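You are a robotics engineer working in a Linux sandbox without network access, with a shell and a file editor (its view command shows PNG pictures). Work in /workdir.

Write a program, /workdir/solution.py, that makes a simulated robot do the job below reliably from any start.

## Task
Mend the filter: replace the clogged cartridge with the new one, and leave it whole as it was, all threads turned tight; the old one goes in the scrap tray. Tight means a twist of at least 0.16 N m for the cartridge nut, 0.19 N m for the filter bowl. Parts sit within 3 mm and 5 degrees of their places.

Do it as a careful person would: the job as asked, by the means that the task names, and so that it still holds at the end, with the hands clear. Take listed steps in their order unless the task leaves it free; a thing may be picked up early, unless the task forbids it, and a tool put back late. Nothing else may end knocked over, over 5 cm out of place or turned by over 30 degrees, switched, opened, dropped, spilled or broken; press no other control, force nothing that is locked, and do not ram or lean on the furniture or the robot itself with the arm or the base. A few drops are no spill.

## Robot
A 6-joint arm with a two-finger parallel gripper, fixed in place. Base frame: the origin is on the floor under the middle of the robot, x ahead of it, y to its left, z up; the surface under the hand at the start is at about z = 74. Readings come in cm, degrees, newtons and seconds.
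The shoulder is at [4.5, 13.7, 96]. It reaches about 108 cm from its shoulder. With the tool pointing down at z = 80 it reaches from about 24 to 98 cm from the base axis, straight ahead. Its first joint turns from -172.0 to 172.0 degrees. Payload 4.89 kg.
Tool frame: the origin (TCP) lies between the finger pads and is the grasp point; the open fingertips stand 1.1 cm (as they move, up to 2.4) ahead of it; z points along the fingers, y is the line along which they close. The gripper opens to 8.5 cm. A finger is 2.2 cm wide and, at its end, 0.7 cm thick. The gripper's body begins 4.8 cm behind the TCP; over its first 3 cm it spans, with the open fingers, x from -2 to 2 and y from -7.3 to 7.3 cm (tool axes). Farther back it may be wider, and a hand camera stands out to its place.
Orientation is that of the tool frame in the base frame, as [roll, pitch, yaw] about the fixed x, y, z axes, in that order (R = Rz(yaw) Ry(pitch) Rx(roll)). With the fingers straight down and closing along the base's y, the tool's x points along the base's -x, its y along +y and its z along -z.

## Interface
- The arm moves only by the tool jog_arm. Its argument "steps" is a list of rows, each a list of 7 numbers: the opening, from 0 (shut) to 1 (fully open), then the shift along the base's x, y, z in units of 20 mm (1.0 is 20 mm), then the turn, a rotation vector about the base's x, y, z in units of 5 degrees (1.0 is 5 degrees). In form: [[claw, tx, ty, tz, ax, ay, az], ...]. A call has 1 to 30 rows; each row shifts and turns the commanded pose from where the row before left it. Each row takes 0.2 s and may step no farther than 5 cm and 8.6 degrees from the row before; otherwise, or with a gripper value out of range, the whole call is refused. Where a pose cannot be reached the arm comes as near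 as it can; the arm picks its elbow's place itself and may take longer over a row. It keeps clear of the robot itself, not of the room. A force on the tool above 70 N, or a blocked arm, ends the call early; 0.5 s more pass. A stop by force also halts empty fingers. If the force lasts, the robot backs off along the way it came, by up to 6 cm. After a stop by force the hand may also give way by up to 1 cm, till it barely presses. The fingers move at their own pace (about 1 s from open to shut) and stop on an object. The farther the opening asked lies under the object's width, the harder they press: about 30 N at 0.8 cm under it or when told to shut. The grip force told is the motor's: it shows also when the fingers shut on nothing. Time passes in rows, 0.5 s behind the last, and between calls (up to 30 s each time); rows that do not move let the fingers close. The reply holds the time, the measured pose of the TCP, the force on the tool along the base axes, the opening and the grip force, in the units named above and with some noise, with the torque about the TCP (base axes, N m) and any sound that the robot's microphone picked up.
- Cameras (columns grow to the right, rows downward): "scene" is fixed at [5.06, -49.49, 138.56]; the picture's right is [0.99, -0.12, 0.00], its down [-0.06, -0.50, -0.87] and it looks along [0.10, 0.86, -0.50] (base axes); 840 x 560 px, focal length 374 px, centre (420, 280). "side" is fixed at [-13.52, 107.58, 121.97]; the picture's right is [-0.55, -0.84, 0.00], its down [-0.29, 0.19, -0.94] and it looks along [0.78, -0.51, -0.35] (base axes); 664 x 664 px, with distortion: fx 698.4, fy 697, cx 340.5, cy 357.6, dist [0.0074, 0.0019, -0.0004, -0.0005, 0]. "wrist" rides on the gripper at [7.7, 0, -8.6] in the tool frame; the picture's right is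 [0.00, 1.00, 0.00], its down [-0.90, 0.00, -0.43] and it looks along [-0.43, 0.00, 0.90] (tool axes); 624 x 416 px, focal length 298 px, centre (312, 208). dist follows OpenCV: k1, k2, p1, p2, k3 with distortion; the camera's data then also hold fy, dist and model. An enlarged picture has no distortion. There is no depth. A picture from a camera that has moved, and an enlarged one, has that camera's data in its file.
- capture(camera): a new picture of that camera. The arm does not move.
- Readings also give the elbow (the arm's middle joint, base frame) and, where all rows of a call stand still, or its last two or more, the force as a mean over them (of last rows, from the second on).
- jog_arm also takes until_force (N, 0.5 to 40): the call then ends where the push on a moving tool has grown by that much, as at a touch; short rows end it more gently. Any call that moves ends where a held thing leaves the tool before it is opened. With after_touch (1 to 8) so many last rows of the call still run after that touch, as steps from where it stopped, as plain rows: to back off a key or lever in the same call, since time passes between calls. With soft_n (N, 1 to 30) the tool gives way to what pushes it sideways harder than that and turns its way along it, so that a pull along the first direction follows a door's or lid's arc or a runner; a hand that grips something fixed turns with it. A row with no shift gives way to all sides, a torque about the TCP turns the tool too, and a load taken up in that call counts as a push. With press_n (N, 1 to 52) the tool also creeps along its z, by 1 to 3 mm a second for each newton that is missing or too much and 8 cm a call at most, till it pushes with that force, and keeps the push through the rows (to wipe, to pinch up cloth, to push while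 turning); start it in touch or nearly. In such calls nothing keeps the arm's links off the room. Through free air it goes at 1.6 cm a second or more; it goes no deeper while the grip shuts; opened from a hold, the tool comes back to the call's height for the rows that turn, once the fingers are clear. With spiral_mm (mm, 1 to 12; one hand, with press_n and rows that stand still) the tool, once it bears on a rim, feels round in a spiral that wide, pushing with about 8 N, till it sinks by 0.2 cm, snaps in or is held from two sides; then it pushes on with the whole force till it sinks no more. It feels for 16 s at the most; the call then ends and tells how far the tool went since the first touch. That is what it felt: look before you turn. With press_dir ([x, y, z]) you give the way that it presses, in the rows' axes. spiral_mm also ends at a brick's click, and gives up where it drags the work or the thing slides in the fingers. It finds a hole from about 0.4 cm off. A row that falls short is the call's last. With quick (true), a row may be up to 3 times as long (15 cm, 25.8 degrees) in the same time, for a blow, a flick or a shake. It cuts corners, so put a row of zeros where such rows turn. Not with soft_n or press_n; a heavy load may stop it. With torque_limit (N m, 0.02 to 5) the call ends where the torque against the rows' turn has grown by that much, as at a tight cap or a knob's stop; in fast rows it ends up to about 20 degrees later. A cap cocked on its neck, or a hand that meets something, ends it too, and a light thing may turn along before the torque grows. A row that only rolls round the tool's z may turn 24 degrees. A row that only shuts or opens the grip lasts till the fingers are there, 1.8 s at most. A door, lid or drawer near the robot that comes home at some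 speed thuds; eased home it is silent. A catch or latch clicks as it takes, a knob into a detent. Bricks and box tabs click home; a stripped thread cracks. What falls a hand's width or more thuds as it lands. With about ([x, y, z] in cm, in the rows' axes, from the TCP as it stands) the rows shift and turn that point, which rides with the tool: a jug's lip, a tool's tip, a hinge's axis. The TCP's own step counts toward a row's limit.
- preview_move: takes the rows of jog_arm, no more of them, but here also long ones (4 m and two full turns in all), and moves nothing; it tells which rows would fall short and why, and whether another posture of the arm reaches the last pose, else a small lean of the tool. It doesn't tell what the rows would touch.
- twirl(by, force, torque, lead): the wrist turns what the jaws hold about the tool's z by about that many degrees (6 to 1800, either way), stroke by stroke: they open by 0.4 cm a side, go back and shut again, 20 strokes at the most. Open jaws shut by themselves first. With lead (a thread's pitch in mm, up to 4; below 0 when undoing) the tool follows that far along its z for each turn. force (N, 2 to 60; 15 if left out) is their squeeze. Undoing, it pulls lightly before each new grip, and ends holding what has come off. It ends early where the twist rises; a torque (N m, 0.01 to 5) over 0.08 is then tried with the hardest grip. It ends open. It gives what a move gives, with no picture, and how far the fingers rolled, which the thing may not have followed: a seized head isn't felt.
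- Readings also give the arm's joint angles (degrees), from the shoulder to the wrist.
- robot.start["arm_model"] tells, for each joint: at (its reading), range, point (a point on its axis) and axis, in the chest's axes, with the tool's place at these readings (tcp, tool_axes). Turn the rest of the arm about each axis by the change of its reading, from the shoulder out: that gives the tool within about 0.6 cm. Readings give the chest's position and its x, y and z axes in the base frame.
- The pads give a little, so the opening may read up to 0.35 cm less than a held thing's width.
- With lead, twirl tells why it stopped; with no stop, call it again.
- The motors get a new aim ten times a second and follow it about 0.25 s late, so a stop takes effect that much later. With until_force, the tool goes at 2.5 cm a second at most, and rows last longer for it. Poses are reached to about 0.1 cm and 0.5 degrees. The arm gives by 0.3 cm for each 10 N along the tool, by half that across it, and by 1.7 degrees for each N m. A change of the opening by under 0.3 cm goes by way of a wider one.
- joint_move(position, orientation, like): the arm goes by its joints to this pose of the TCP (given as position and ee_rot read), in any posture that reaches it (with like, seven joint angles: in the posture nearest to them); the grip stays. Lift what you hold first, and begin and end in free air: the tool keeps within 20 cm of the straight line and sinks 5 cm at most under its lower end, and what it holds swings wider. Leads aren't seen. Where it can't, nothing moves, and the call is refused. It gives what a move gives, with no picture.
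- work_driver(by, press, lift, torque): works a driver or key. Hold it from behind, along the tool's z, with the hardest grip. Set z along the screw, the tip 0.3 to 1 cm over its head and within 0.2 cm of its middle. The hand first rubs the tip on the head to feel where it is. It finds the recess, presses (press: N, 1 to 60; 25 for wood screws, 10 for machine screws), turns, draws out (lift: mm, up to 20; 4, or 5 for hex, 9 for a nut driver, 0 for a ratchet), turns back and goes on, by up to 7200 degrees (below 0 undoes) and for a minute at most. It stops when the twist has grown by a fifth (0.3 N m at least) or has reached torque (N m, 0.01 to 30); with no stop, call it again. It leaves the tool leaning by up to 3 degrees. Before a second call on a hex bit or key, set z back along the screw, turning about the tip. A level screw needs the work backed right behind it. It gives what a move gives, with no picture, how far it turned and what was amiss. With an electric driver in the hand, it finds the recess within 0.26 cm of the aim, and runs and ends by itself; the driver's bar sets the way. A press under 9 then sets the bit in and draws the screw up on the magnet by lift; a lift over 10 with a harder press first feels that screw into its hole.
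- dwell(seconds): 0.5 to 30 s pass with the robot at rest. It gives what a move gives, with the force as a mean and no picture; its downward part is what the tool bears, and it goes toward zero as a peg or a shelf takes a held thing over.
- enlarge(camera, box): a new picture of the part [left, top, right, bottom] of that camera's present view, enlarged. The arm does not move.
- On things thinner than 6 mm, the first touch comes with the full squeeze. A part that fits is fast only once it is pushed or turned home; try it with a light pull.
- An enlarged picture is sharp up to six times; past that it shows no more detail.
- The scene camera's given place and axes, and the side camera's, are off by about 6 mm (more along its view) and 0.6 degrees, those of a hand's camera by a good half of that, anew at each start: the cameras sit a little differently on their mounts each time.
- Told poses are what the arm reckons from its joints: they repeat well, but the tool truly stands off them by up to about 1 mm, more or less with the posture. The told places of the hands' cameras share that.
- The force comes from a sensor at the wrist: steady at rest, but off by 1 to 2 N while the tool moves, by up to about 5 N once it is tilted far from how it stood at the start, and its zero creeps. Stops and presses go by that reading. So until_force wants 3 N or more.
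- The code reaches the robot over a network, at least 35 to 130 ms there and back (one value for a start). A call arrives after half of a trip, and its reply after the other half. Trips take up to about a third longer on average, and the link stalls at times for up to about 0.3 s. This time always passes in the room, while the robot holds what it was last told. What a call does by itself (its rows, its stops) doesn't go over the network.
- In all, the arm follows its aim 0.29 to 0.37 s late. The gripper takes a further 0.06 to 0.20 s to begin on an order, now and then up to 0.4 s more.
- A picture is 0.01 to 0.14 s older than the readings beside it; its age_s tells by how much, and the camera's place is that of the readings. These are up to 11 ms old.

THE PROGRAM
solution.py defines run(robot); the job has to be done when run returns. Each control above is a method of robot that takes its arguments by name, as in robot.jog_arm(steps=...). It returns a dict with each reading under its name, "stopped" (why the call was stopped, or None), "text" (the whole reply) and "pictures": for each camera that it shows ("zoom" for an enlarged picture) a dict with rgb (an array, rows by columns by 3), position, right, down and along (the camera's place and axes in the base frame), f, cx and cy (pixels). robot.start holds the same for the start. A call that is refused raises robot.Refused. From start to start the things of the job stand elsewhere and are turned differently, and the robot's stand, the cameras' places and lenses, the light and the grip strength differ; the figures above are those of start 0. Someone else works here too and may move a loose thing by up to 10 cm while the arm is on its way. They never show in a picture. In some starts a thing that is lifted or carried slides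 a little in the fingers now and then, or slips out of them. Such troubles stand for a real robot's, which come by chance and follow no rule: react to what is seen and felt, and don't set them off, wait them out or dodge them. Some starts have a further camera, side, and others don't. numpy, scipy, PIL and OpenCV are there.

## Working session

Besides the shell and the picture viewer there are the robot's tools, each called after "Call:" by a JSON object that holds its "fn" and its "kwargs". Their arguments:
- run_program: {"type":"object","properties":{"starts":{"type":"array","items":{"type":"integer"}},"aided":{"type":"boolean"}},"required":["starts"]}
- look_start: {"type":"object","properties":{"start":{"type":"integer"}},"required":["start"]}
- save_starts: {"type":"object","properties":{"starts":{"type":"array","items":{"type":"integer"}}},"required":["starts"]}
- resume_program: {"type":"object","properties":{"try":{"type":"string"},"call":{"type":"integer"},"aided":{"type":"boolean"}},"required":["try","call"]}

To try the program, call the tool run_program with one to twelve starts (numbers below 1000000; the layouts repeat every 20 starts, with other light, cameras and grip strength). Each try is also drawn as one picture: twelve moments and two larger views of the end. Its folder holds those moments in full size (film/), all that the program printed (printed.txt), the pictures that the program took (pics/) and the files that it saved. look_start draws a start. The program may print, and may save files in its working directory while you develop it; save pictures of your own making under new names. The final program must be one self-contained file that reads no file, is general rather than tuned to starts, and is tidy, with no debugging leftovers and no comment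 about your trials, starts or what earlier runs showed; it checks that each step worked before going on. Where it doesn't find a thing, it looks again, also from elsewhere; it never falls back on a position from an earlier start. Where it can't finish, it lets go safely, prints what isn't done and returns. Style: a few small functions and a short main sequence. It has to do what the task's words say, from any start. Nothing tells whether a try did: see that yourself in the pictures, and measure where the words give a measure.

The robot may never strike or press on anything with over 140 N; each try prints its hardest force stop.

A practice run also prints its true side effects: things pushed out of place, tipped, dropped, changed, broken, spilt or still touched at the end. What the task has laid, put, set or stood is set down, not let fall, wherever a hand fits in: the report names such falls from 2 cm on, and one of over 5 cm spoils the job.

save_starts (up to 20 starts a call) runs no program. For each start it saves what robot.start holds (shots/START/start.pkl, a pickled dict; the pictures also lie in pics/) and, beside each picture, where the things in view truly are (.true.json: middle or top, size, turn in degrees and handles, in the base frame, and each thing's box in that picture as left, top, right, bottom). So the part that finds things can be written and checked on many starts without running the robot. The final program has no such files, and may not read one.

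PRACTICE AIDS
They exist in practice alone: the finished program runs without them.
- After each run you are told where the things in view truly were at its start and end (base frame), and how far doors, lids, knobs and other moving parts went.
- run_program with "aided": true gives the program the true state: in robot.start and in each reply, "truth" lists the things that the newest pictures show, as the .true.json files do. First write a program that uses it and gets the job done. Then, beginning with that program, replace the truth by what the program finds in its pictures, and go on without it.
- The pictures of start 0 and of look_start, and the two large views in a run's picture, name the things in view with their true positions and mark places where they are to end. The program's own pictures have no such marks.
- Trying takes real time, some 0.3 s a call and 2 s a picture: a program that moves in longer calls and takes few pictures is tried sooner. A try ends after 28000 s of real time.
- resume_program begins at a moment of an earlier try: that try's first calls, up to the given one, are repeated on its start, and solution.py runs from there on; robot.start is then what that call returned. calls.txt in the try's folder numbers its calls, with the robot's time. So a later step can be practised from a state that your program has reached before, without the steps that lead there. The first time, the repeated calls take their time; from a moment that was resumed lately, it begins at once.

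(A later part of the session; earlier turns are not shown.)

Call:
{"fn": "run_program", "kwargs": {"starts": [20,21,23,24,25,26,27,28,29,30,31,13]}}

```text
start 20: the program ran to its end; ended at 686 s after 330 calls; force stops 0; side effects: none; picture: runs/020_start20/film.png
truly, at the start (base frame, cm): new cartridge middle [59.7, 44.4, 76.7], turned 164.0 degrees; cartridge nut middle [62.9, 55.9, 83.8], turned -45.0 degrees; filter bowl middle [62.9, 55.9, 81.8], turned -45.0 degrees; clogged cartridge middle [62.9, 55.9, 80.1], turned -45.0 degrees; scrap top [52.3, 76.4, 74.4], turned -42.0 degrees
truly, at the end (base frame, cm): new cartridge middle [62.9, 55.8, 80.1], turned -111.0 degrees; cartridge nut middle [62.9, 55.9, 83.8], turned 43.0 degrees; filter bowl middle [62.9, 55.9, 81.8], turned -167.0 degrees; clogged cartridge middle [52.4, 76.7, 77.1], turned -24.0 degrees; scrap top [52.3, 76.4, 74.4], turned -42.0 degrees; scrap tray middle [52.3, 76.4, 75.7], turned -42.0 degrees

start 21: the program ran to its end; ended at 676 s after 331 calls; force stops 0; side effects: none; picture: runs/020_start21/film.png
truly, at the start (base frame, cm): new cartridge middle [79.4, 37.8, 76.7], turned 1.0 degrees; cartridge nut middle [62.9, 41.7, 83.8], turned -45.0 degrees; filter bowl middle [62.9, 41.7, 81.8], turned -45.0 degrees; clogged cartridge middle [62.9, 41.7, 80.1], turned -45.0 degrees; scrap top [52.3, 62.2, 74.4], turned -42.0 degrees
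truly, at the end (base frame, cm): new cartridge middle [63.0, 41.8, 80.1], turned -161.0 degrees; cartridge nut middle [62.9, 41.7, 83.8], turned 51.0 degrees; filter bowl middle [62.9, 41.7, 81.8], turned -166.0 degrees; clogged cartridge middle [52.4, 62.4, 77.1], turned -21.0 degrees; scrap top [52.3, 62.2, 74.4], turned -42.0 degrees; scrap tray middle [52.3, 62.2, 75.7], turned -42.0 degrees

start 23: the program ran to its end; ended at 664 s after 335 calls; force stops 0; side effects: none; picture: runs/020_start23/film.png
truly, at the start (base frame, cm): new cartridge middle [69.4, 24.3, 76.7], turned -125.0 degrees; cartridge nut middle [66.5, 45.3, 83.8], turned -45.0 degrees; filter bowl middle [66.5, 45.3, 81.8], turned -45.0 degrees; clogged cartridge middle [66.5, 45.3, 80.1], turned -45.0 degrees; scrap top [55.9, 65.8, 74.4], turned -42.0 degrees
truly, at the end (base frame, cm): new cartridge middle [66.5, 45.3, 80.1], turned 80.0 degrees; cartridge nut middle [66.5, 45.3, 83.8], turned 47.0 degrees; filter bowl middle [66.5, 45.3, 81.8], turned -171.0 degrees; clogged cartridge middle [56.0, 65.9, 77.1], turned -22.0 degrees; scrap top [55.9, 65.8, 74.4], turned -42.0 degrees; scrap tray middle [55.9, 65.8, 75.7], turned -42.0 degrees
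filter bowl: it is not where it was

start 24: the program ran to its end; ended at 666 s after 333 calls; force stops 0; side effects: none; picture: runs/020_start24/film.png
truly, at the start (base frame, cm): new cartridge middle [84.3, 40.1, 76.7], turned 127.0 degrees; cartridge nut middle [66.5, 45.3, 83.8], turned -45.0 degrees; filter bowl middle [66.5, 45.3, 81.8], turned -45.0 degrees; clogged cartridge middle [66.5, 45.3, 80.1], turned -45.0 degrees; scrap top [55.9, 65.8, 74.4], turned -42.0 degrees
truly, at the end (base frame, cm): new cartridge middle [66.5, 45.3, 80.1], turned -34.0 degrees; cartridge nut middle [66.5, 45.3, 83.8], turned 47.0 degrees; filter bowl middle [66.5, 45.3, 81.8], turned -167.0 degrees; clogged cartridge middle [56.0, 65.9, 77.1], turned -22.0 degrees; scrap top [55.9, 65.8, 74.4], turned -42.0 degrees; scrap tray middle [55.9, 65.8, 75.7], turned -42.0 degrees

start 25: the program ran to its end; ended at 560 s after 310 calls; force stops 0; side effects: none; picture: runs/020_start25/film.png
truly, at the start (base frame, cm): new cartridge middle [71.3, 35.8, 76.7], turned 94.0 degrees; cartridge nut middle [77.1, 41.7, 83.8], turned -45.0 degrees; filter bowl middle [77.1, 41.7, 81.8], turned -45.0 degrees; clogged cartridge middle [77.1, 41.7, 80.1], turned -45.0 degrees; scrap top [66.5, 62.2, 74.4], turned -42.0 degrees
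truly, at the end (base frame, cm): new cartridge middle [77.1, 41.7, 80.1], turned -123.0 degrees; cartridge nut middle [73.2, 15.0, 74.9], turned -129.0 degrees; filter bowl middle [60.2, 41.0, 78.4], turned 7.0 degrees; clogged cartridge middle [66.7, 62.2, 77.1], turned -23.0 degrees; scrap top [66.5, 62.2, 74.4], turned -42.0 degrees
cartridge nut: it is not where it was
cartridge nut: it is not where it was
cartridge nut: the fingers did not close on it
cartridge nut: the fingers did not close on it
cartridge nut: the fingers did not close on it
cartridge nut: the fingers did not close on it
cartridge nut: the fingers did not close on it
cartridge nut: the fingers did not close on it
cartridge nut: the fingers did not close on it
cartridge nut: the fingers did not close on it
Stopped: the cartridge nut does not go to its place. Not done: install the cartridge nut, install the filter bowl

start 26: the program ran to its end; ended at 726 s after 346 calls; force stops 0; side effects: none; picture: runs/020_start26/film.png
truly, at the start (base frame, cm): new cartridge middle [78.1, 31.6, 76.7], turned 150.0 degrees; cartridge nut middle [70.0, 48.8, 83.8], turned -45.0 degrees; filter bowl middle [70.0, 48.8, 81.8], turned -45.0 degrees; clogged cartridge middle [70.0, 48.8, 80.1], turned -45.0 degrees; scrap top [59.4, 69.3, 74.4], turned -42.0 degrees
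truly, at the end (base frame, cm): new cartridge middle [70.0, 48.8, 80.1], turned -8.0 degrees; cartridge nut middle [70.0, 48.8, 83.8], turned 41.0 degrees; filter bowl middle [70.0, 48.8, 81.8], turned -163.0 degrees; clogged cartridge middle [59.7, 69.6, 77.1], turned -26.0 degrees; scrap top [59.4, 69.3, 74.4], turned -42.0 degrees; scrap tray middle [59.4, 69.3, 75.7], turned -42.0 degrees

start 27: the program ran to its end; ended at 717 s after 336 calls; force stops 0; side effects: none; picture: runs/020_start27/film.png
truly, at the start (base frame, cm): new cartridge middle [75.4, 30.3, 76.7], turned 71.0 degrees; cartridge nut middle [62.9, 41.7, 83.8], turned -45.0 degrees; filter bowl middle [62.9, 41.7, 81.8], turned -45.0 degrees; clogged cartridge middle [62.9, 41.7, 80.1], turned -45.0 degrees; scrap top [52.3, 62.2, 74.4], turned -42.0 degrees
truly, at the end (base frame, cm): new cartridge middle [62.9, 41.7, 80.1], turned -86.0 degrees; cartridge nut middle [62.9, 41.7, 83.8], turned 45.0 degrees; filter bowl middle [62.9, 41.7, 81.8], turned -166.0 degrees; clogged cartridge middle [52.4, 62.4, 77.1], turned -21.0 degrees; scrap top [52.3, 62.2, 74.4], turned -42.0 degrees; scrap tray middle [52.3, 62.2, 75.7], turned -42.0 degrees

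start 28: the program ran to its end; ended at 722 s after 339 calls; force stops 0; side effects: none; picture: runs/020_start28/film.png
truly, at the start (base frame, cm): new cartridge middle [50.5, 42.6, 76.7], turned 165.0 degrees; cartridge nut middle [62.9, 34.6, 83.8], turned -45.0 degrees; filter bowl middle [62.9, 34.6, 81.8], turned -45.0 degrees; clogged cartridge middle [62.9, 34.6, 80.1], turned -45.0 degrees; scrap top [52.3, 55.2, 74.4], turned -42.0 degrees
truly, at the end (base frame, cm): new cartridge middle [62.9, 34.6, 80.1], turned -17.0 degrees; cartridge nut middle [62.9, 34.6, 83.8], turned 39.0 degrees; filter bowl middle [62.9, 34.6, 81.8], turned -165.0 degrees; clogged cartridge middle [52.6, 55.4, 77.1], turned -18.0 degrees; scrap top [52.3, 55.2, 74.4], turned -42.0 degrees; scrap tray middle [52.3, 55.2, 75.7], turned -42.0 degrees
filter bowl: it is not where it was

start 29: the program ran to its end; ended at 689 s after 332 calls; force stops 0; side effects: none; picture: runs/020_start29/film.png
truly, at the start (base frame, cm): new cartridge middle [51.1, 36.7, 76.7], turned 43.0 degrees; cartridge nut middle [59.4, 45.3, 83.8], turned -45.0 degrees; filter bowl middle [59.4, 45.3, 81.8], turned -45.0 degrees; clogged cartridge middle [59.4, 45.3, 80.1], turned -45.0 degrees; scrap top [48.8, 65.8, 74.4], turned -42.0 degrees
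truly, at the end (base frame, cm): new cartridge middle [59.4, 45.2, 80.1], turned -126.0 degrees; cartridge nut middle [59.4, 45.3, 83.8], turned 33.0 degrees; filter bowl middle [59.4, 45.3, 81.8], turned -167.0 degrees; clogged cartridge middle [49.0, 66.0, 77.1], turned -21.0 degrees; scrap top [48.8, 65.8, 74.4], turned -42.0 degrees; scrap tray middle [48.8, 65.8, 75.7], turned -42.0 degrees

start 30: the program ran to its end; ended at 713 s after 342 calls; force stops 0; side effects: none; picture: runs/020_start30/film.png
truly, at the start (base frame, cm): new cartridge middle [48.7, 31.0, 76.7], turned 91.0 degrees; cartridge nut middle [55.9, 41.7, 83.8], turned -45.0 degrees; filter bowl middle [55.9, 41.7, 81.8], turned -45.0 degrees; clogged cartridge middle [55.9, 41.7, 80.1], turned -45.0 degrees; scrap top [45.3, 62.2, 74.4], turned -42.0 degrees; scrap tray middle [45.3, 62.2, 75.7], turned -42.0 degrees
truly, at the end (base frame, cm): new cartridge middle [55.9, 41.7, 80.1], turned -82.0 degrees; cartridge nut middle [55.9, 41.7, 83.8], turned 51.0 degrees; filter bowl middle [55.9, 41.7, 81.8], turned -170.0 degrees; clogged cartridge middle [45.6, 62.5, 77.1], turned -21.0 degrees; scrap top [45.3, 62.2, 74.4], turned -42.0 degrees; scrap tray middle [45.3, 62.2, 75.7], turned -42.0 degrees
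filter bowl: it is not where it was

start 31: the program ran to its end; ended at 532 s after 264 calls; force stops 0; side effects: none; picture: runs/020_start31/film.png
truly, at the start (base frame, cm): new cartridge middle [54.7, 49.1, 76.7], turned -136.0 degrees; cartridge nut middle [66.5, 52.3, 83.8], turned -45.0 degrees; filter bowl middle [66.5, 52.3, 81.8], turned -45.0 degrees; clogged cartridge middle [66.5, 52.3, 80.1], turned -45.0 degrees; scrap top [55.9, 72.8, 74.4], turned -42.0 degrees
truly, at the end (base frame, cm): new cartridge middle [54.7, 49.1, 76.7], turned -136.0 degrees; cartridge nut middle [45.6, 58.3, 74.9], turned -105.0 degrees; filter bowl middle [60.5, 38.9, 78.4], turned -3.0 degrees; clogged cartridge middle [69.9, 23.5, 76.7], turned -56.0 degrees; scrap top [55.9, 72.8, 74.4], turned -42.0 degrees
clogged cartridge: it slipped out of the fingers
clogged cartridge: the fingers did not pass it
clogged cartridge: the fingers did not close on it
clogged cartridge: the fingers did not close on it
clogged cartridge: it lay on its side
Stopped: cannot see the clogged cartridge. Not done: remove the clogged cartridge, install the new cartridge, install the cartridge nut, install the filter bowl

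start 13: the program ran to its end; ended at 677 s after 336 calls; force stops 0; side effects: none; picture: runs/020_start13/film.png
truly, at the start (base frame, cm): new cartridge middle [62.2, 56.2, 76.7], turned -36.0 degrees; cartridge nut middle [55.9, 48.8, 83.8], turned -45.0 degrees; filter bowl middle [55.9, 48.8, 81.8], turned -45.0 degrees; clogged cartridge middle [55.9, 48.8, 80.1], turned -45.0 degrees; scrap top [45.3, 69.3, 74.4], turned -42.0 degrees
truly, at the end (base frame, cm): new cartridge middle [55.8, 48.8, 80.1], turned -127.0 degrees; cartridge nut middle [55.9, 48.8, 83.8], turned 51.0 degrees; filter bowl middle [55.9, 48.8, 81.8], turned -168.0 degrees; clogged cartridge middle [45.4, 69.6, 77.1], turned -19.0 degrees; scrap top [45.3, 69.3, 74.4], turned -42.0 degrees; scrap tray middle [45.3, 69.3, 75.7], turned -42.0 degrees
```

```bash
cd /workdir && cat dev/final.py
```

```text
"""Mend the vacuum filter: bowl and nut off, cartridge swapped, nut and bowl on again.

Things are found with the wrist camera and then centred by feel.
Units are cm, degrees, N and N m, in the base frame; heights count from the bench.
"""
from collections import namedtuple

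import cv2
import numpy as np
from scipy.spatial import cKDTree
from scipy.spatial.transform import Rotation

BENCH = 74.0         # z of the work surface
CLEAR = 13.5         # higher than the filter and its parts
OVERVIEW = 32.0      # higher than the instruction board
OPEN = 8.5           # widest opening of the gripper
FINGERTIP = 2.38     # how far the nearly shut fingers reach beyond the TCP
WRIST = 160          # how far the wrist is turned either way from its middle
BLOCK = (7.6, 7.9)   # outline of the filter's blue block
TRAY = (12.3, 16.0)  # outline of the red scrap tray
UP = np.array([0.0, 0.0, 1.0])

# body: the length that has the full width; grip: the TCP above the foot; seat: the mounted foot.
Part = namedtuple('Part', 'name pale width height body grip seat pitch turns twist', defaults=(0, 0, 0))
BOWL = Part('filter bowl', True, 5.45, 8.8, 8.4, 6.3, 3.4, pitch=0.2, turns=3, twist=0.35)
NUT = Part('cartridge nut', False, 2.45, 1.8, 1.4, 2.55, 8.9, pitch=0.1, turns=6, twist=0.3)
OLD = Part('clogged cartridge', False, 3.4, 5.5, 5.5, 4.7, 3.4)
NEW = Part('new cartridge', True, 3.4, 5.5, 5.5, 4.7, 3.4)

Site = namedtuple('Site', 'axis places')  # the filter's axis, and where each part was last
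Sighting = namedtuple('Sighting', 'fit xy axis', defaults=(0, None, None))


class Mishap(Exception):
    """A step went wrong in a way that another attempt can mend."""


class Slip(Mishap):
    """The held part left the fingers."""


class Stuck(Exception):
    """The job cannot go on."""


def heading(degrees):
    return np.stack([np.cos(np.radians(degrees)), np.sin(np.radians(degrees))], -1)


def bearing(vector):
    return np.degrees(np.arctan2(vector[1], vector[0]))


def wrap(degrees):
    return (degrees + 180) % 360 - 180


def distance(a, b):
    return np.linalg.norm(np.subtract(a, b), axis=-1)


def ramp(values, none, full):
    return np.clip((values - none) / (full - none), 0, 1)


def attitude(yaw, tilt):
    """Fingers down, the camera looking along yaw, the fingers swung that way by tilt."""
    return Rotation.from_euler('yz', [180 - tilt, yaw], degrees=True)


def rim(part, axis):
    """Points round the end of the part that the axis points to, from its centre."""
    across = np.linalg.svd([axis])[2][1:]
    return heading(np.arange(0, 360, 15)) @ across * part.width / 2 + axis * part.body / 2


def room(spots, things):
    """The free distance from each spot to the nearest of the things, given as (xy, radius)."""
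    return np.min([distance(spots, xy) - radius for xy, radius in things], axis=0)


# ---------------------------------------------------------------- seeing

def bench_warmth(warmth):
    """The bare bench's red over blue at each pixel: it follows glare, but not things."""
    local = np.median(warmth[warmth > 0.15])
    for _ in range(6):
        bare = abs(warmth - local) < 0.07
        weight = bare + 1e-3
        local = cv2.blur(np.where(bare, warmth, local) * weight, (91, 91)) / cv2.blur(weight, (91, 91))
    return np.maximum(local, 0.12)


class View:
    """A picture with its camera, and maps of its colours relative to the bench."""

    def __init__(self, picture, camera_error=0.0, opening=OPEN):
        self.eye = np.add(picture['position'], camera_error)
        self.axes = np.array([picture[name] for name in ('right', 'down', 'along')])
        self.focal, self.centre = picture['f'], np.array([picture['cx'], picture['cy']])
        smooth = cv2.GaussianBlur(picture['rgb'].astype(np.float32), (0, 0), 0.8)
        red, green, blue = np.log(smooth + 4).transpose(2, 0, 1)
        self.cool = 1 - (red - blue) / bench_warmth(red - blue)  # bench and shadows 0, grey 1
        self.light = green - np.median(green[abs(self.cool) < 0.2])
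        self.red = ramp(red - green, 0.5, 0.9)
        self.blue = ramp(blue - red, 0.3, 0.6) * ramp(self.light, -2.2, -1.8)
        self.pale = ramp(self.cool, 0.3, 0.5) * ramp(self.light, -0.95, -0.7) * (1 - self.blue)
        self.solid = ramp(self.cool + ramp(self.light, -1.05, -1.45) / 2, 0.17, 0.37) * (1 - self.red)
        right, down = (np.indices(red.shape)[::-1] - self.centre[:, None, None]) / self.focal
        self.fingers = (down > 0.09) & (abs(right) > opening / 26) | (down > 0.64)

    def pixels(self, points):
        local = (points - self.eye) @ self.axes.T
        return self.centre + self.focal * local[..., :2] / local[..., 2:]

    def points(self, pixels, height):
        """Where the rays through these pixels are at that height."""
        rays = np.c_[(pixels - self.centre) / self.focal, np.ones(len(pixels))] @ self.axes
        return self.eye + rays * (BENCH + height - self.eye[2]) / rays[:, 2:]

    def sample(self, shade, pixels):
        """A map's values at these pixels; NaN behind the fingers and outside the picture."""
        framed = np.pad(np.where(self.fingers, np.nan, shade), 1, constant_values=np.nan)
        inside = np.clip(pixels.round() + 1, 0, np.array(framed.shape[::-1]) - 1).astype(int)
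        return framed[inside[..., 1], inside[..., 0]]

    def find_box(self, shade, size):
        """The patch of that shade and size which has the most bare bench around it."""
        mask = cv2.morphologyEx(np.uint8(shade > 0.5), cv2.MORPH_CLOSE, np.ones((3, 3)))
        best = Sighting()
        for outline in cv2.findContours(mask, cv2.RETR_EXTERNAL, cv2.CHAIN_APPROX_NONE)[0]:
            xy, sides, _ = cv2.minAreaRect(np.float32(self.points(outline[:, 0], 1.8)[:, :2]))
            if np.allclose(sorted(sides), size, atol=2):
                ring = np.c_[xy + (size[1] / 2 + 4) * heading(np.arange(0, 360, 10)), [BENCH] * 36]
                fit = 1 - np.nan_to_num(self.sample(self.solid, self.pixels(ring)), nan=0.4).mean()
                if fit > best.fit:
                    best = Sighting(fit, np.array(xy))
        return best

    def match(self, part, centres, axis):
        """For each centre, how well the part's outline and tone fit the picture (0 to 1)."""
        spokes = heading(np.arange(0, 360, 15))
        middles = self.pixels(centres)[:, None]
        rims = self.pixels(centres[:, None] + np.vstack([rim(part, axis), rim(part, -axis)]))
        reach = ((rims - middles) @ spokes.T).max(1)
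        radii = (reach[:, None] / np.maximum(spokes @ spokes.T, 1e-6)).min(2)[..., None]

        def ring(shade, scale, pad=0):
            return self.sample(shade, middles + spokes * (radii * scale + pad))

        def share(values, least, enough):
            return ramp(np.nan_to_num(values, nan=least).mean(1), least, enough)

        step = sum(abs(ring(shade, 1, 1.5) - ring(shade, 1, -1.5)) for shade in (self.cool, self.light))
        alone = 1 - ring(self.solid + self.red * (part is not OLD), 1.1, 3)
        edge = ring(self.solid, 0.9, -1) * (ramp(step, 0.1, 0.5) + alone) / 2
        outline = np.nansum(edge, 1) / np.maximum(np.isfinite(edge).sum(1), 0.8 * len(spokes))
        pale = share(ring(self.pale, 0.5), 0.1, 0.3)
        tone = share(ring(self.solid, 0.5), 0.3, 0.7) * (pale if part.pale else 1 - pale)
        return outline * share(alone, 0.25, 0.6) * tone

    def find_part(self, part, others):
        """The part, where none of the others is: standing, unless lying fits clearly better."""
        pixels = np.argwhere(cv2.blur(self.solid, (9, 9))[::2, ::2] > 0.5)[:, ::-1] * 2
        best = Sighting()
        for axis in [UP, *np.c_[heading(np.arange(0, 180, 15)), np.zeros(12)]]:
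            centres = self.points(pixels, (part.height if axis[2] else part.width) / 2)
            fits = self.match(part, centres, axis) * (room(centres[:, :2], others) > part.width / 2)
            if axis[2]:
                pixels = pixels[fits > 0.1]
            else:
                fits *= 0.9
            if fits.max(initial=0) > best.fit:
                near = (fits > fits.max() - 0.02) & (distance(centres, centres[fits.argmax()]) < 1)
                centre = centres[near].mean(0)
                best = Sighting(fits.max(), centre[:2], self.foot_to_top(part, centre, axis))
        return best

    def foot_to_top(self, part, centre, axis):
        """Point the axis of a lying part: the bowl's away from its black ring, others outward."""
        ends = [self.sample(self.light, self.pixels(centre + 0.9 * rim(part, way))) for way in (axis, -axis)]
        sign = np.nansum(ends[0] - ends[1]) if part is BOWL else axis @ centre
        return axis if axis[2] or sign > 0 else -axis

    def find_spot(self, near, wanted):
        """The place nearest to `near` that has the wanted room of bare bench around it."""
        taken = cv2.morphologyEx(np.uint8(self.solid + self.red > 0.5), cv2.MORPH_OPEN, np.ones((4, 4)))
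        taken = np.pad((taken | self.fingers)[1:-1, 1:-1], 1, constant_values=1)
        spots = self.points(np.argwhere(taken[::5, ::5] == 0)[:, ::-1] * 5, 0)[:, :2]
        free = cKDTree(self.points(np.argwhere(taken)[::3, ::-1], 0)[:, :2]).query(spots)[0]
        best = np.argmax(np.minimum(free, wanted) - 0.1 * distance(spots, near))
        return Sighting(free[best] / wanted, spots[best])


# ---------------------------------------------------------------- moving

class Hand:
    """The gripper: its commanded pose, its last readings and the part that it holds."""

    def __init__(self, robot):
        self.robot, self.now = robot, robot.start
        self.opening, self.held, self.dropped = OPEN, None, set()
        self.camera_error = np.zeros(3)
        self.resync()

    @property
    def position(self):
        return np.array(self.now['position'], float)

    @property
    def height(self):
        return self.position[2] - BENCH

    @property
    def middle(self):
        """The yaw from which the wrist can turn equally far either way."""
        return self.now['joint angles'][0]

    def resync(self):
        """Take the measured pose for the commanded one."""
        self.aim = self.position
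        self.rotation = Rotation.from_euler('xyz', self.now['ee_rot'], degrees=True)
        _, across, fingers = self.rotation.as_matrix().T
        rough = self.middle - self.now['joint angles'][-1]
        self.yaw = rough + wrap(bearing(across) - 90 - rough)
        self.tilt = np.degrees(np.arcsin(fingers[:2] @ heading(self.yaw)))

    def jog(self, shift=(0, 0, 0), turns=((0, 0, 0),), **options):
        """One row for each turn, all with the same shift; tells why it stopped, if it did."""
        rows = [np.r_[self.opening / OPEN, np.divide(shift, 2), np.divide(turn, 5)].tolist() for turn in turns]
        self.now = self.robot.jog_arm(steps=rows, **options)
        stopped = self.now['stopped']
        if stopped and 'left the tool' in stopped:
            self.now = self.robot.dwell(seconds=3)
        if self.held and self.now['gripper_width'] < self.held.width - 1:
            self.dropped.add(self.held)
            self.held = None
            self.resync()
            raise Slip('it slipped out of the fingers')
        return stopped

    def move(self, to=None, yaw=None, tilt=0, pace=2.5, turn=8, **options):
        """Go straight, by pace and turn a row at most; False if something stopped the hand."""
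        to = self.aim if to is None else np.array(to, float)
        yaw = self.yaw if yaw is None else yaw
        shift = to - self.aim
        swing = np.hypot(yaw - self.yaw, tilt - self.tilt)
        count = int(np.ceil(max(1, np.linalg.norm(shift) / pace, swing / turn)))
        angles = np.linspace([self.yaw, self.tilt], [yaw, tilt], count + 1)[1:]
        poses = [self.rotation] + [attitude(*pair) for pair in angles]
        turns = [(b * a.inv()).as_rotvec(degrees=True) for a, b in zip(poses, poses[1:])]
        for first in range(0, count, 30):
            stopped = self.jog(shift / count, turns[first:first + 30], **options)
            if stopped and "row's line" in self.now['text']:
                self.aim = self.aim + shift * ((self.position - self.aim) @ shift) / (shift @ shift)
                self.rotation = poses[-1]
                return False
            if stopped:
                self.resync()
                return False
        self.aim, self.yaw, self.tilt, self.rotation = to, yaw, tilt, poses[-1]
        return True

    def rise(self, by, **options):
        return self.move(self.aim + by * UP, **options)

    def lower(self, height, pace=0.5, **options):
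        """Sink to that height; False if the hand touched something first."""
        return self.rise(BENCH + height - self.aim[2], pace=pace, until_force=5, **options)

    def travel(self, xy, yaw, height=0):
        """Rise clear of what is on the bench and cross to xy, there no lower than height."""
        clear = BENCH + CLEAR + (self.held.grip if self.held else FINGERTIP)
        risen = self.aim[2] > clear - 0.1 or self.rise(clear - self.aim[2], pace=1.5)
        if not (risen and self.move([*xy, max(clear, BENCH + height)], yaw)):
            raise Mishap('the hand was stopped on its way')

    def overlook(self, xy, back=0, turn=0, height=OVERVIEW):
        """Go high above xy, or so far back from it, as near as the arm reaches."""
        radius = np.clip(np.linalg.norm(xy) - back, 40, 118 - height)
        self.travel(radius * heading(bearing(xy)), bearing(xy) + turn, height)

    def settle(self):
        """Take up what the hand stands beside its aim."""
        for _ in range(4):
            miss = self.aim - self.position
            if 0.06 < np.linalg.norm(miss[:2]) < 1:
                self.jog(miss * 0.8)

    def open(self, width=OPEN):
        self.opening, self.held = min(width, OPEN), None
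        self.jog()

    def take(self, part):
        """Shut the fingers, and check by their opening that they hold the part."""
        self.open(0)
        if abs(self.now['gripper_width'] - part.width) > 0.3:
            self.open(part.width + 2.4)
            raise Mishap('the fingers did not close on it')
        self.held = part

    def look(self):
        if not self.held and self.opening < OPEN:
            self.open()
        picture = self.robot.capture(camera='wrist')['pictures']['wrist']
        return View(picture, self.rotation.apply(self.camera_error), self.now['gripper_width'])


# ---------------------------------------------------------------- finding

def search(hand, name, near, finder):
    """Look round `near`, from one side after another, till the finder has a good sighting."""
    best = Sighting()
    for back, turn in ((0, 0), (0, 90), (0, -90), (22, 0), (-14, 0), (22, 90), (-14, -90)):
        hand.overlook(near, back, turn)
        best = max(best, finder(hand.look()), key=lambda seen: seen.fit)
        if best.fit > 0.72:
            break
    if best.fit < 0.45:
        raise Stuck(f'cannot see the {name}')
    return best.xy


def find_block(hand, xy, turn, height):
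    hand.overlook(xy, turn=turn, height=height)
    view = hand.look()
    return view.find_box(view.blue, BLOCK)


def find_filter(hand):
    """Sweep the bench for the blue block, beginning where the scene camera shows the red tray."""
    scene = View(hand.robot.start['pictures']['scene'])
    red = np.argwhere(scene.red > 0.9)[:, ::-1]
    first = bearing(np.median(scene.points(red, 2), axis=0) if len(red) > 50 else hand.aim)
    hand.rise(max(0, OVERVIEW - hand.height))
    for swing in (-10, -40, 20, -70, 50):
        for radius in (80, 62):
            block = find_block(hand, radius * heading(first + swing), 0, OVERVIEW + 5)
            if block.fit < 0.65:
                continue
            sides = [find_block(hand, block.xy, turn, OVERVIEW - 3) for turn in (90, -90)]
            if all(seen.fit > 0.5 and distance(seen.xy, block.xy) < 3 for seen in sides):
                return (sides[0].xy + sides[1].xy) / 2
    raise Stuck('cannot see the filter')


def feel_axis(hand, xy):
    """Grip the mounted bowl crosswise by turns: each grip draws the hand onto the filter's axis."""
    hand.travel(xy, bearing(xy))
    if not hand.lower(BOWL.seat + BOWL.grip):
        raise Stuck('the fingers do not pass the bowl')
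    for turn in (0, -90, 0, -90):
        hand.move(yaw=bearing(xy) + turn, turn=23)
        hand.move([*xy, hand.aim[2]])
        hand.take(BOWL)
        across = heading(hand.yaw + 90)
        xy = xy + across * ((hand.position[:2] - xy) @ across)
        hand.open(BOWL.width + 1.6)
    return xy


def top_is_at(hand, top):
    """Touch the part under the hand, either side of its middle: is its top at that height?"""
    hand.rise(top + FINGERTIP + 2.5 - hand.height)
    hand.open(1.9)
    hand.lower(top + FINGERTIP - 0.5, pace=0.15)
    felt = hand.height - FINGERTIP
    hand.rise(1.5)
    return abs(felt - top) < 0.2


def find_tray(view):
    return view.find_box(view.red, TRAY)


def free_spot(hand, site, wanted):
    """A bare place on the bench, on this side of the filter."""
    before = site.axis - 18 * heading(bearing(site.axis))
    return search(hand, 'bare bench', before, lambda view: view.find_spot(site.axis, wanted))


def others(site, part):
    """The filter and the other parts, each as (xy, radius)."""
    return [(site.axis, 3.5)] + [(xy, p.width / 2) for p, xy in site.places.items() if p != part]


def see_below(hand, site, part):
    """Look at the part, which should be under the hand."""
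    seen = hand.look().find_part(part, others(site, part))
    if seen.fit < 0.45 or distance(seen.xy, hand.aim[:2]) > 2.5:
        raise Mishap('it is not where it was')
    return seen


def roomy_yaw(xy, things):
    """The yaw from which fingers and camera have the most room for a quarter turn clockwise."""
    def worth(turn):
        yaws = bearing(xy) + turn - np.array([0, 45, 90])
        outline = np.vstack([5 * heading(yaws + 90), 5 * heading(yaws - 90), -9 * heading(yaws)])
        return np.minimum(room(xy + outline, things), 4).mean() - abs(turn - 45) / 2000
    return bearing(xy) + max(range(90 - WRIST, WRIST, 10), key=worth)


# ---------------------------------------------------------------- threads

def grip_mounted(hand, site, part, turns_up, turn):
    """Take a new grip on a part that is so many turns up its thread, with the wrist at turn."""
    hand.open(part.width + 1.6)
    hand.move([*site.axis, hand.aim[2]])
    hand.move(yaw=hand.middle + turn, turn=23)
    if not hand.lower(part.seat + part.grip + part.pitch * np.clip(turns_up, 0, part.turns)):
        raise Mishap('the fingers did not pass it')
    hand.take(part)


def stroke(hand, part, end, pace, limit):
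    """Turn the wrist to end, following the thread; False if the twist reached the limit."""
    yaw = hand.middle + end
    hand.rise(part.pitch * (yaw - hand.yaw) / 720)
    return hand.move(yaw=yaw, turn=pace, torque_limit=limit)


def comes_free(hand):
    """Pull lightly on the held part."""
    before = hand.height
    hand.rise(0.5)
    if hand.height > before + 0.25 and abs(hand.now['force'][2]) < 6:
        return True
    hand.rise(-0.5)
    return False


def take_off(hand, site, part):
    """Grip the part on the filter and turn it till it is free."""
    hand.travel(site.axis, bearing(site.axis))
    hand.settle()
    if not part.turns:
        return grip_mounted(hand, site, part, 0, 0)
    for strokes in range(part.turns + 3):
        grip_mounted(hand, site, part, strokes * WRIST / 180, -WRIST)
        stroke(hand, part, WRIST, 20, limit=1.0)
        if comes_free(hand):
            return
    raise Stuck(f'the thread of the {part.name} does not let go')


def run_down(hand, site, part):
    """Turn a part whose thread has caught till it meets its seat."""
    for strokes in range(1, part.turns + 3):
        grip_mounted(hand, site, part, part.turns - strokes * WRIST / 180, WRIST)
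        if not stroke(hand, part, -WRIST, 12, limit=0.1):
            return


def tighten(hand, site, part):
    for _ in range(3):
        grip_mounted(hand, site, part, 0, 100)
        hand.now = hand.robot.twirl(by=150, force=30, torque=part.twist, lead=part.pitch * 10)
        tight = 'rose to the torque' in hand.now['text']
        hand.resync()
        hand.open(part.width + 1.6)
        if tight:
            return
    raise Stuck(f'the {part.name} does not come tight')


# ---------------------------------------------------------------- fetching

def tip(hand, site, part, seen):
    """Take a fallen part to a free spot and swing it a quarter turn, its far end upward."""
    spot = free_spot(hand, site, wanted=14)
    middle = (part.height if seen.axis[2] else part.width) / 2
    height = max(FINGERTIP + 0.17, middle + 0.6)
    turn = 0 if seen.axis[2] else np.clip(wrap(bearing(seen.axis) - bearing(seen.xy)), -172, 172)
    hand.travel(seen.xy, bearing(seen.xy) + turn)
    hand.open(part.width + 2)
    hand.lower(height)
    hand.take(part)
    hand.travel(spot, bearing(spot))
    site.places[part] = spot
    hand.lower(height)
    hand.open(part.width + 0.5)
    aslant = spot + heading(hand.yaw) * (height - middle) * np.tan(np.radians(50))
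    hand.move([*aslant, BENCH + height + 0.5], tilt=-50, turn=5)
    hand.lower(height, tilt=-50)
    hand.take(part)
    hand.rise(part.height / 2 + 2, tilt=-50)
    hand.move(tilt=40, turn=5)
    hand.lower(FINGERTIP, pace=0.12, tilt=40)
    hand.open()
    hand.rise(10, tilt=40)


def grip_crosswise(hand, part):
    """Grip the standing part, then again a quarter turn on, so that it is in the hand's middle."""
    hand.open(part.width + 2.4)
    if not hand.lower(part.grip):
        raise Mishap('the fingers did not pass it')
    hand.take(part)
    hand.open(part.width + 2)
    hand.move(yaw=hand.yaw - 90, turn=23)
    hand.take(part)


def pick_up(hand, site, part):
    """Find the part on the bench, see it again on the way down, and grip it upright."""
    things = others(site, part)
    xy = search(hand, part.name, site.places.get(part, site.axis), lambda view: view.find_part(part, things))
    site.places[part] = xy
    hand.travel(xy, roomy_yaw(xy, things))
    seen = see_below(hand, site, part)
    if not seen.axis[2]:
        hand.dropped.add(part)
        tip(hand, site, part, seen)
        raise Mishap('it lay on its side')
    hand.lower(part.height + 3)
    hand.move([*see_below(hand, site, part).xy, hand.aim[2]])
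    grip_crosswise(hand, part)
    if part in hand.dropped:
        hand.open(part.width + 2)
        if not top_is_at(hand, part.height):
            tip(hand, site, part, Sighting(1, hand.aim[:2], UP))
            raise Mishap('it stood on its head')
        hand.dropped.remove(part)
        hand.move(yaw=hand.yaw + 90, turn=23)
        grip_crosswise(hand, part)


def fetch(hand, site, part):
    """Get the part into the hand: from the filter if it may be there, else from the bench."""
    if part in site.places and distance(site.places[part], site.axis) < 2:
        try:
            return take_off(hand, site, part)
        except Mishap as mishap:
            print(f'{part.name}, on the filter: {mishap}')
    pick_up(hand, site, part)


# ---------------------------------------------------------------- placing

def set_down(hand, site, part, xy, floor=0.0):
    """Carry the held part to xy, lower it till it stands and let go."""
    hand.travel(xy, bearing(xy))
    if not hand.lower(floor + part.grip + 2):
        raise Mishap('something is in its way')
    hand.lower(floor + part.grip - 1.5, pace=0.12)
    site.places[part] = xy
    hand.open(part.width + 2.4)
    hand.travel(xy, hand.yaw)


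def park(hand, site, part, spot):
    """Stand the part on the bench, and learn from its picture how far the camera is off."""
    set_down(hand, site, part, spot)
    miss = spot - see_below(hand, site, part).xy
    if np.linalg.norm(miss) < 1.5:
        hand.camera_error += hand.rotation.inv().apply([*miss, 0])


def scrap(hand, site, part, tray):
    """Stand the part in the tray, and check that the tray is still under it."""
    hand.travel(tray, bearing(tray))
    seen = find_tray(hand.look())
    tray = seen.xy if seen.fit > 0.3 else search(hand, 'scrap tray', tray, find_tray)
    set_down(hand, site, part, tray, floor=0.4)
    if distance(search(hand, 'scrap tray', tray, find_tray), tray) > 3:
        raise Mishap('it is not in the tray')


def put_on(hand, site, part):
    """Lower the held part onto the filter and start its thread; False if it does not go on."""
    height = part.seat + part.grip + part.pitch * part.turns
    hand.travel(site.axis, bearing(site.axis) + WRIST - 20)
    hand.settle()
    hand.lower(height - 1.5, pace=0.25)
    if hand.height > height + 0.15:
        hand.jog(turns=np.zeros((3, 3)), press_n=6, spiral_mm=5)
        hand.resync()
    if hand.height > height + 2:
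        return False
    if part.turns:
        stroke(hand, part, -WRIST, 12, limit=0.1)
    return not (part.turns and comes_free(hand))


def mount(hand, site, part):
    """Put the held part on the filter, check that it is down on its seat, and tighten it."""
    if not put_on(hand, site, part):
        set_down(hand, site, part, site.places[part])
        raise Mishap('it did not go on')
    site.places[part] = site.axis
    if part.turns:
        run_down(hand, site, part)
    hand.open(part.width + 1.6)
    if not top_is_at(hand, part.seat + part.height):
        raise Mishap('it is not down on its seat')
    if part.turns:
        tighten(hand, site, part)


# ---------------------------------------------------------------- the job

def deliver(hand, site, part, put, *where):
    """Fetch the part and put it in its place, anew after a mishap."""
    for _ in range(10):
        try:
            if not hand.held:
                fetch(hand, site, part)
            return put(hand, site, part, *where)
        except Mishap as mishap:
            print(f'{part.name}: {mishap}')
            if isinstance(mishap, Slip):
                site.places[part] = hand.aim[:2]
    raise Stuck(f'the {part.name} does not go to its place')


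def remove(hand, site, part):
    site.places[part] = site.axis
    if part is OLD:
        deliver(hand, site, part, scrap, search(hand, 'scrap tray', site.axis, find_tray))
    else:
        deliver(hand, site, part, park, free_spot(hand, site, wanted=10))


def install(hand, site, part):
    deliver(hand, site, part, mount)


def withdraw(hand):
    """Put down what the hand may still hold, and take the hand away."""
    try:
        if hand.held:
            hand.lower(0, pace=0.25)
            hand.open(hand.held.width + 2.4)
        hand.overlook(hand.aim[:2], back=15)
    except (Mishap, hand.robot.Refused) as trouble:
        print(f'Withdrawing: {trouble}')


def run(robot):
    hand = Hand(robot)
    steps = [(remove, BOWL), (remove, NUT), (remove, OLD), (install, NEW), (install, NUT), (install, BOWL)]
    try:
        site = Site(feel_axis(hand, find_filter(hand)), {})
        while steps:
            step, part = steps[0]
            step(hand, site, part)
            steps.pop(0)
    except (Stuck, Mishap, robot.Refused) as trouble:
        print(f'Stopped: {trouble}. Not done:', ', '.join(f'{s.__name__} the {p.name}' for s, p in steps))
    withdraw(hand)
```

```bash
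cd /workdir && cat dev/wrap.py dev/build.sh dev/brief.py; ls runs | tail -20
```

```text
# ================= development wrapper =================
import json as _json, sys as _sys, time as _time, traceback as _tb
_LOG=open('log.txt','w',buffering=1)
def L(*a): _LOG.write(' '.join(str(x) for x in a)+'\n')
_print=print
def print(*a,**k): L('PRINT',*a); _print(*a,**k)
_SKIP=("joints allow a turn about the tool's z of",'time_s','position','ee_rot','force','torque','gripper_width','grasp_force','joint angles','elbow','chest position','chest axes','mean force')
def _stack():
    f=_sys._getframe(2); names=[]; part=''
    while f:
        n=f.f_code.co_name
        if n in('run','_run'): break
        if n not in('jog','call','<lambda>','<listcomp>','deliver','rise','move'): names.append(n)
        if not part and isinstance(f.f_locals.get('part'),Part): part=f.f_locals['part'].name.replace('cartridge','c').replace(' ','')
        f=f.f_back
    return part,names
class _Spy:
    def __init__(s,r): s.r=r; s.start=r.start; s.Refused=r.Refused; s.n=0; s.T={}; s.last=r.start; s.hook=None
    def __getattr__(s,name):
        def call(**k):
            part,names=_stack()
            if s.hook: s.hook(s,name,k,part,names)
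            r=getattr(s.r,name)(**k); s.n+=1
            fresh=[t['name'] for t in r.get('truth',[])]
            for t in r.get('truth',[]): s.T[t['name']]=t
            tag=part+' '+'<'.join(names[:3])
            if name=='capture':
                p=r['pictures'][k['camera']]; base=f"v_{s.n:03d}_{names[1]}_{part}"
                cv2.imwrite(base+'.png',p['rgb'][...,::-1])
                _json.dump({'cam':{a:np.asarray(v).tolist() for a,v in p.items() if a!='rgb'},'truth':s.T,'fresh':fresh,'position':s.last['position'],'ee_rot':s.last['ee_rot'],'w':s.last['gripper_width']},open(base+'.json','w'))
                L(s.n,tag,'PIC'); return r
            s.last=r
            extra=[l[:110] for l in r['text'].split('\n') if l.split(':')[0] not in _SKIP]
            L(f"{s.n} {tag} t{r['time_s']} p{r['position']} r{r['ee_rot']} F{r.get('mean force',r['force'])} Tz{r['torque'][2]} w{r['gripper_width']} g{r['grasp_force']:.0f}",*extra)
            return r
        return call
def _trace(owner,name):
    f=getattr(owner,name) if not isinstance(owner,dict) else owner[name]
    def call(*a,**k):
        t=_time.process_time(); r=f(*a,**k)
        L('   =',name,[np.round(x,2).tolist() if x is not None else None for x in r] if isinstance(r,Sighting) else np.round(np.array(r,float),2).tolist(),f'cpu{_time.process_time()-t:.1f}'); return r
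    if isinstance(owner,dict): owner[name]=call
    else: setattr(owner,name,call)
for _n in('find_box','find_part','find_spot'): _trace(View,_n)
for _n in('find_filter','feel_axis','top_is_at','comes_free'): _trace(globals(),_n)
_run=run
HOOK=None
def run(robot):
    spy=_Spy(robot); spy.hook=HOOK
    try: _run(spy)
    except Exception: L('CRASH',_tb.format_exc()); raise
#!/bin/bash
cd /workdir && cat dev/final.py dev/wrap.py "$@" > solution.py && python -c "import solution" && rm -f log.txt
import sys,re
for l in open(sys.argv[1]+'/log.txt'):
    if l.startswith(('   =','PRINT','CRASH','HOOK')) and 'comes_free 0' not in l or 'PIC' in l: print(l.rstrip()[:150].replace('look<look_at<',''))
017_start17
017_start18
017_start19
017_start22
017_start33
017_start9
018_start13
019_start13
020_start13
020_start20
020_start21
020_start23
020_start24
020_start25
020_start26
020_start27
020_start28
020_start29
020_start30
020_start31
```

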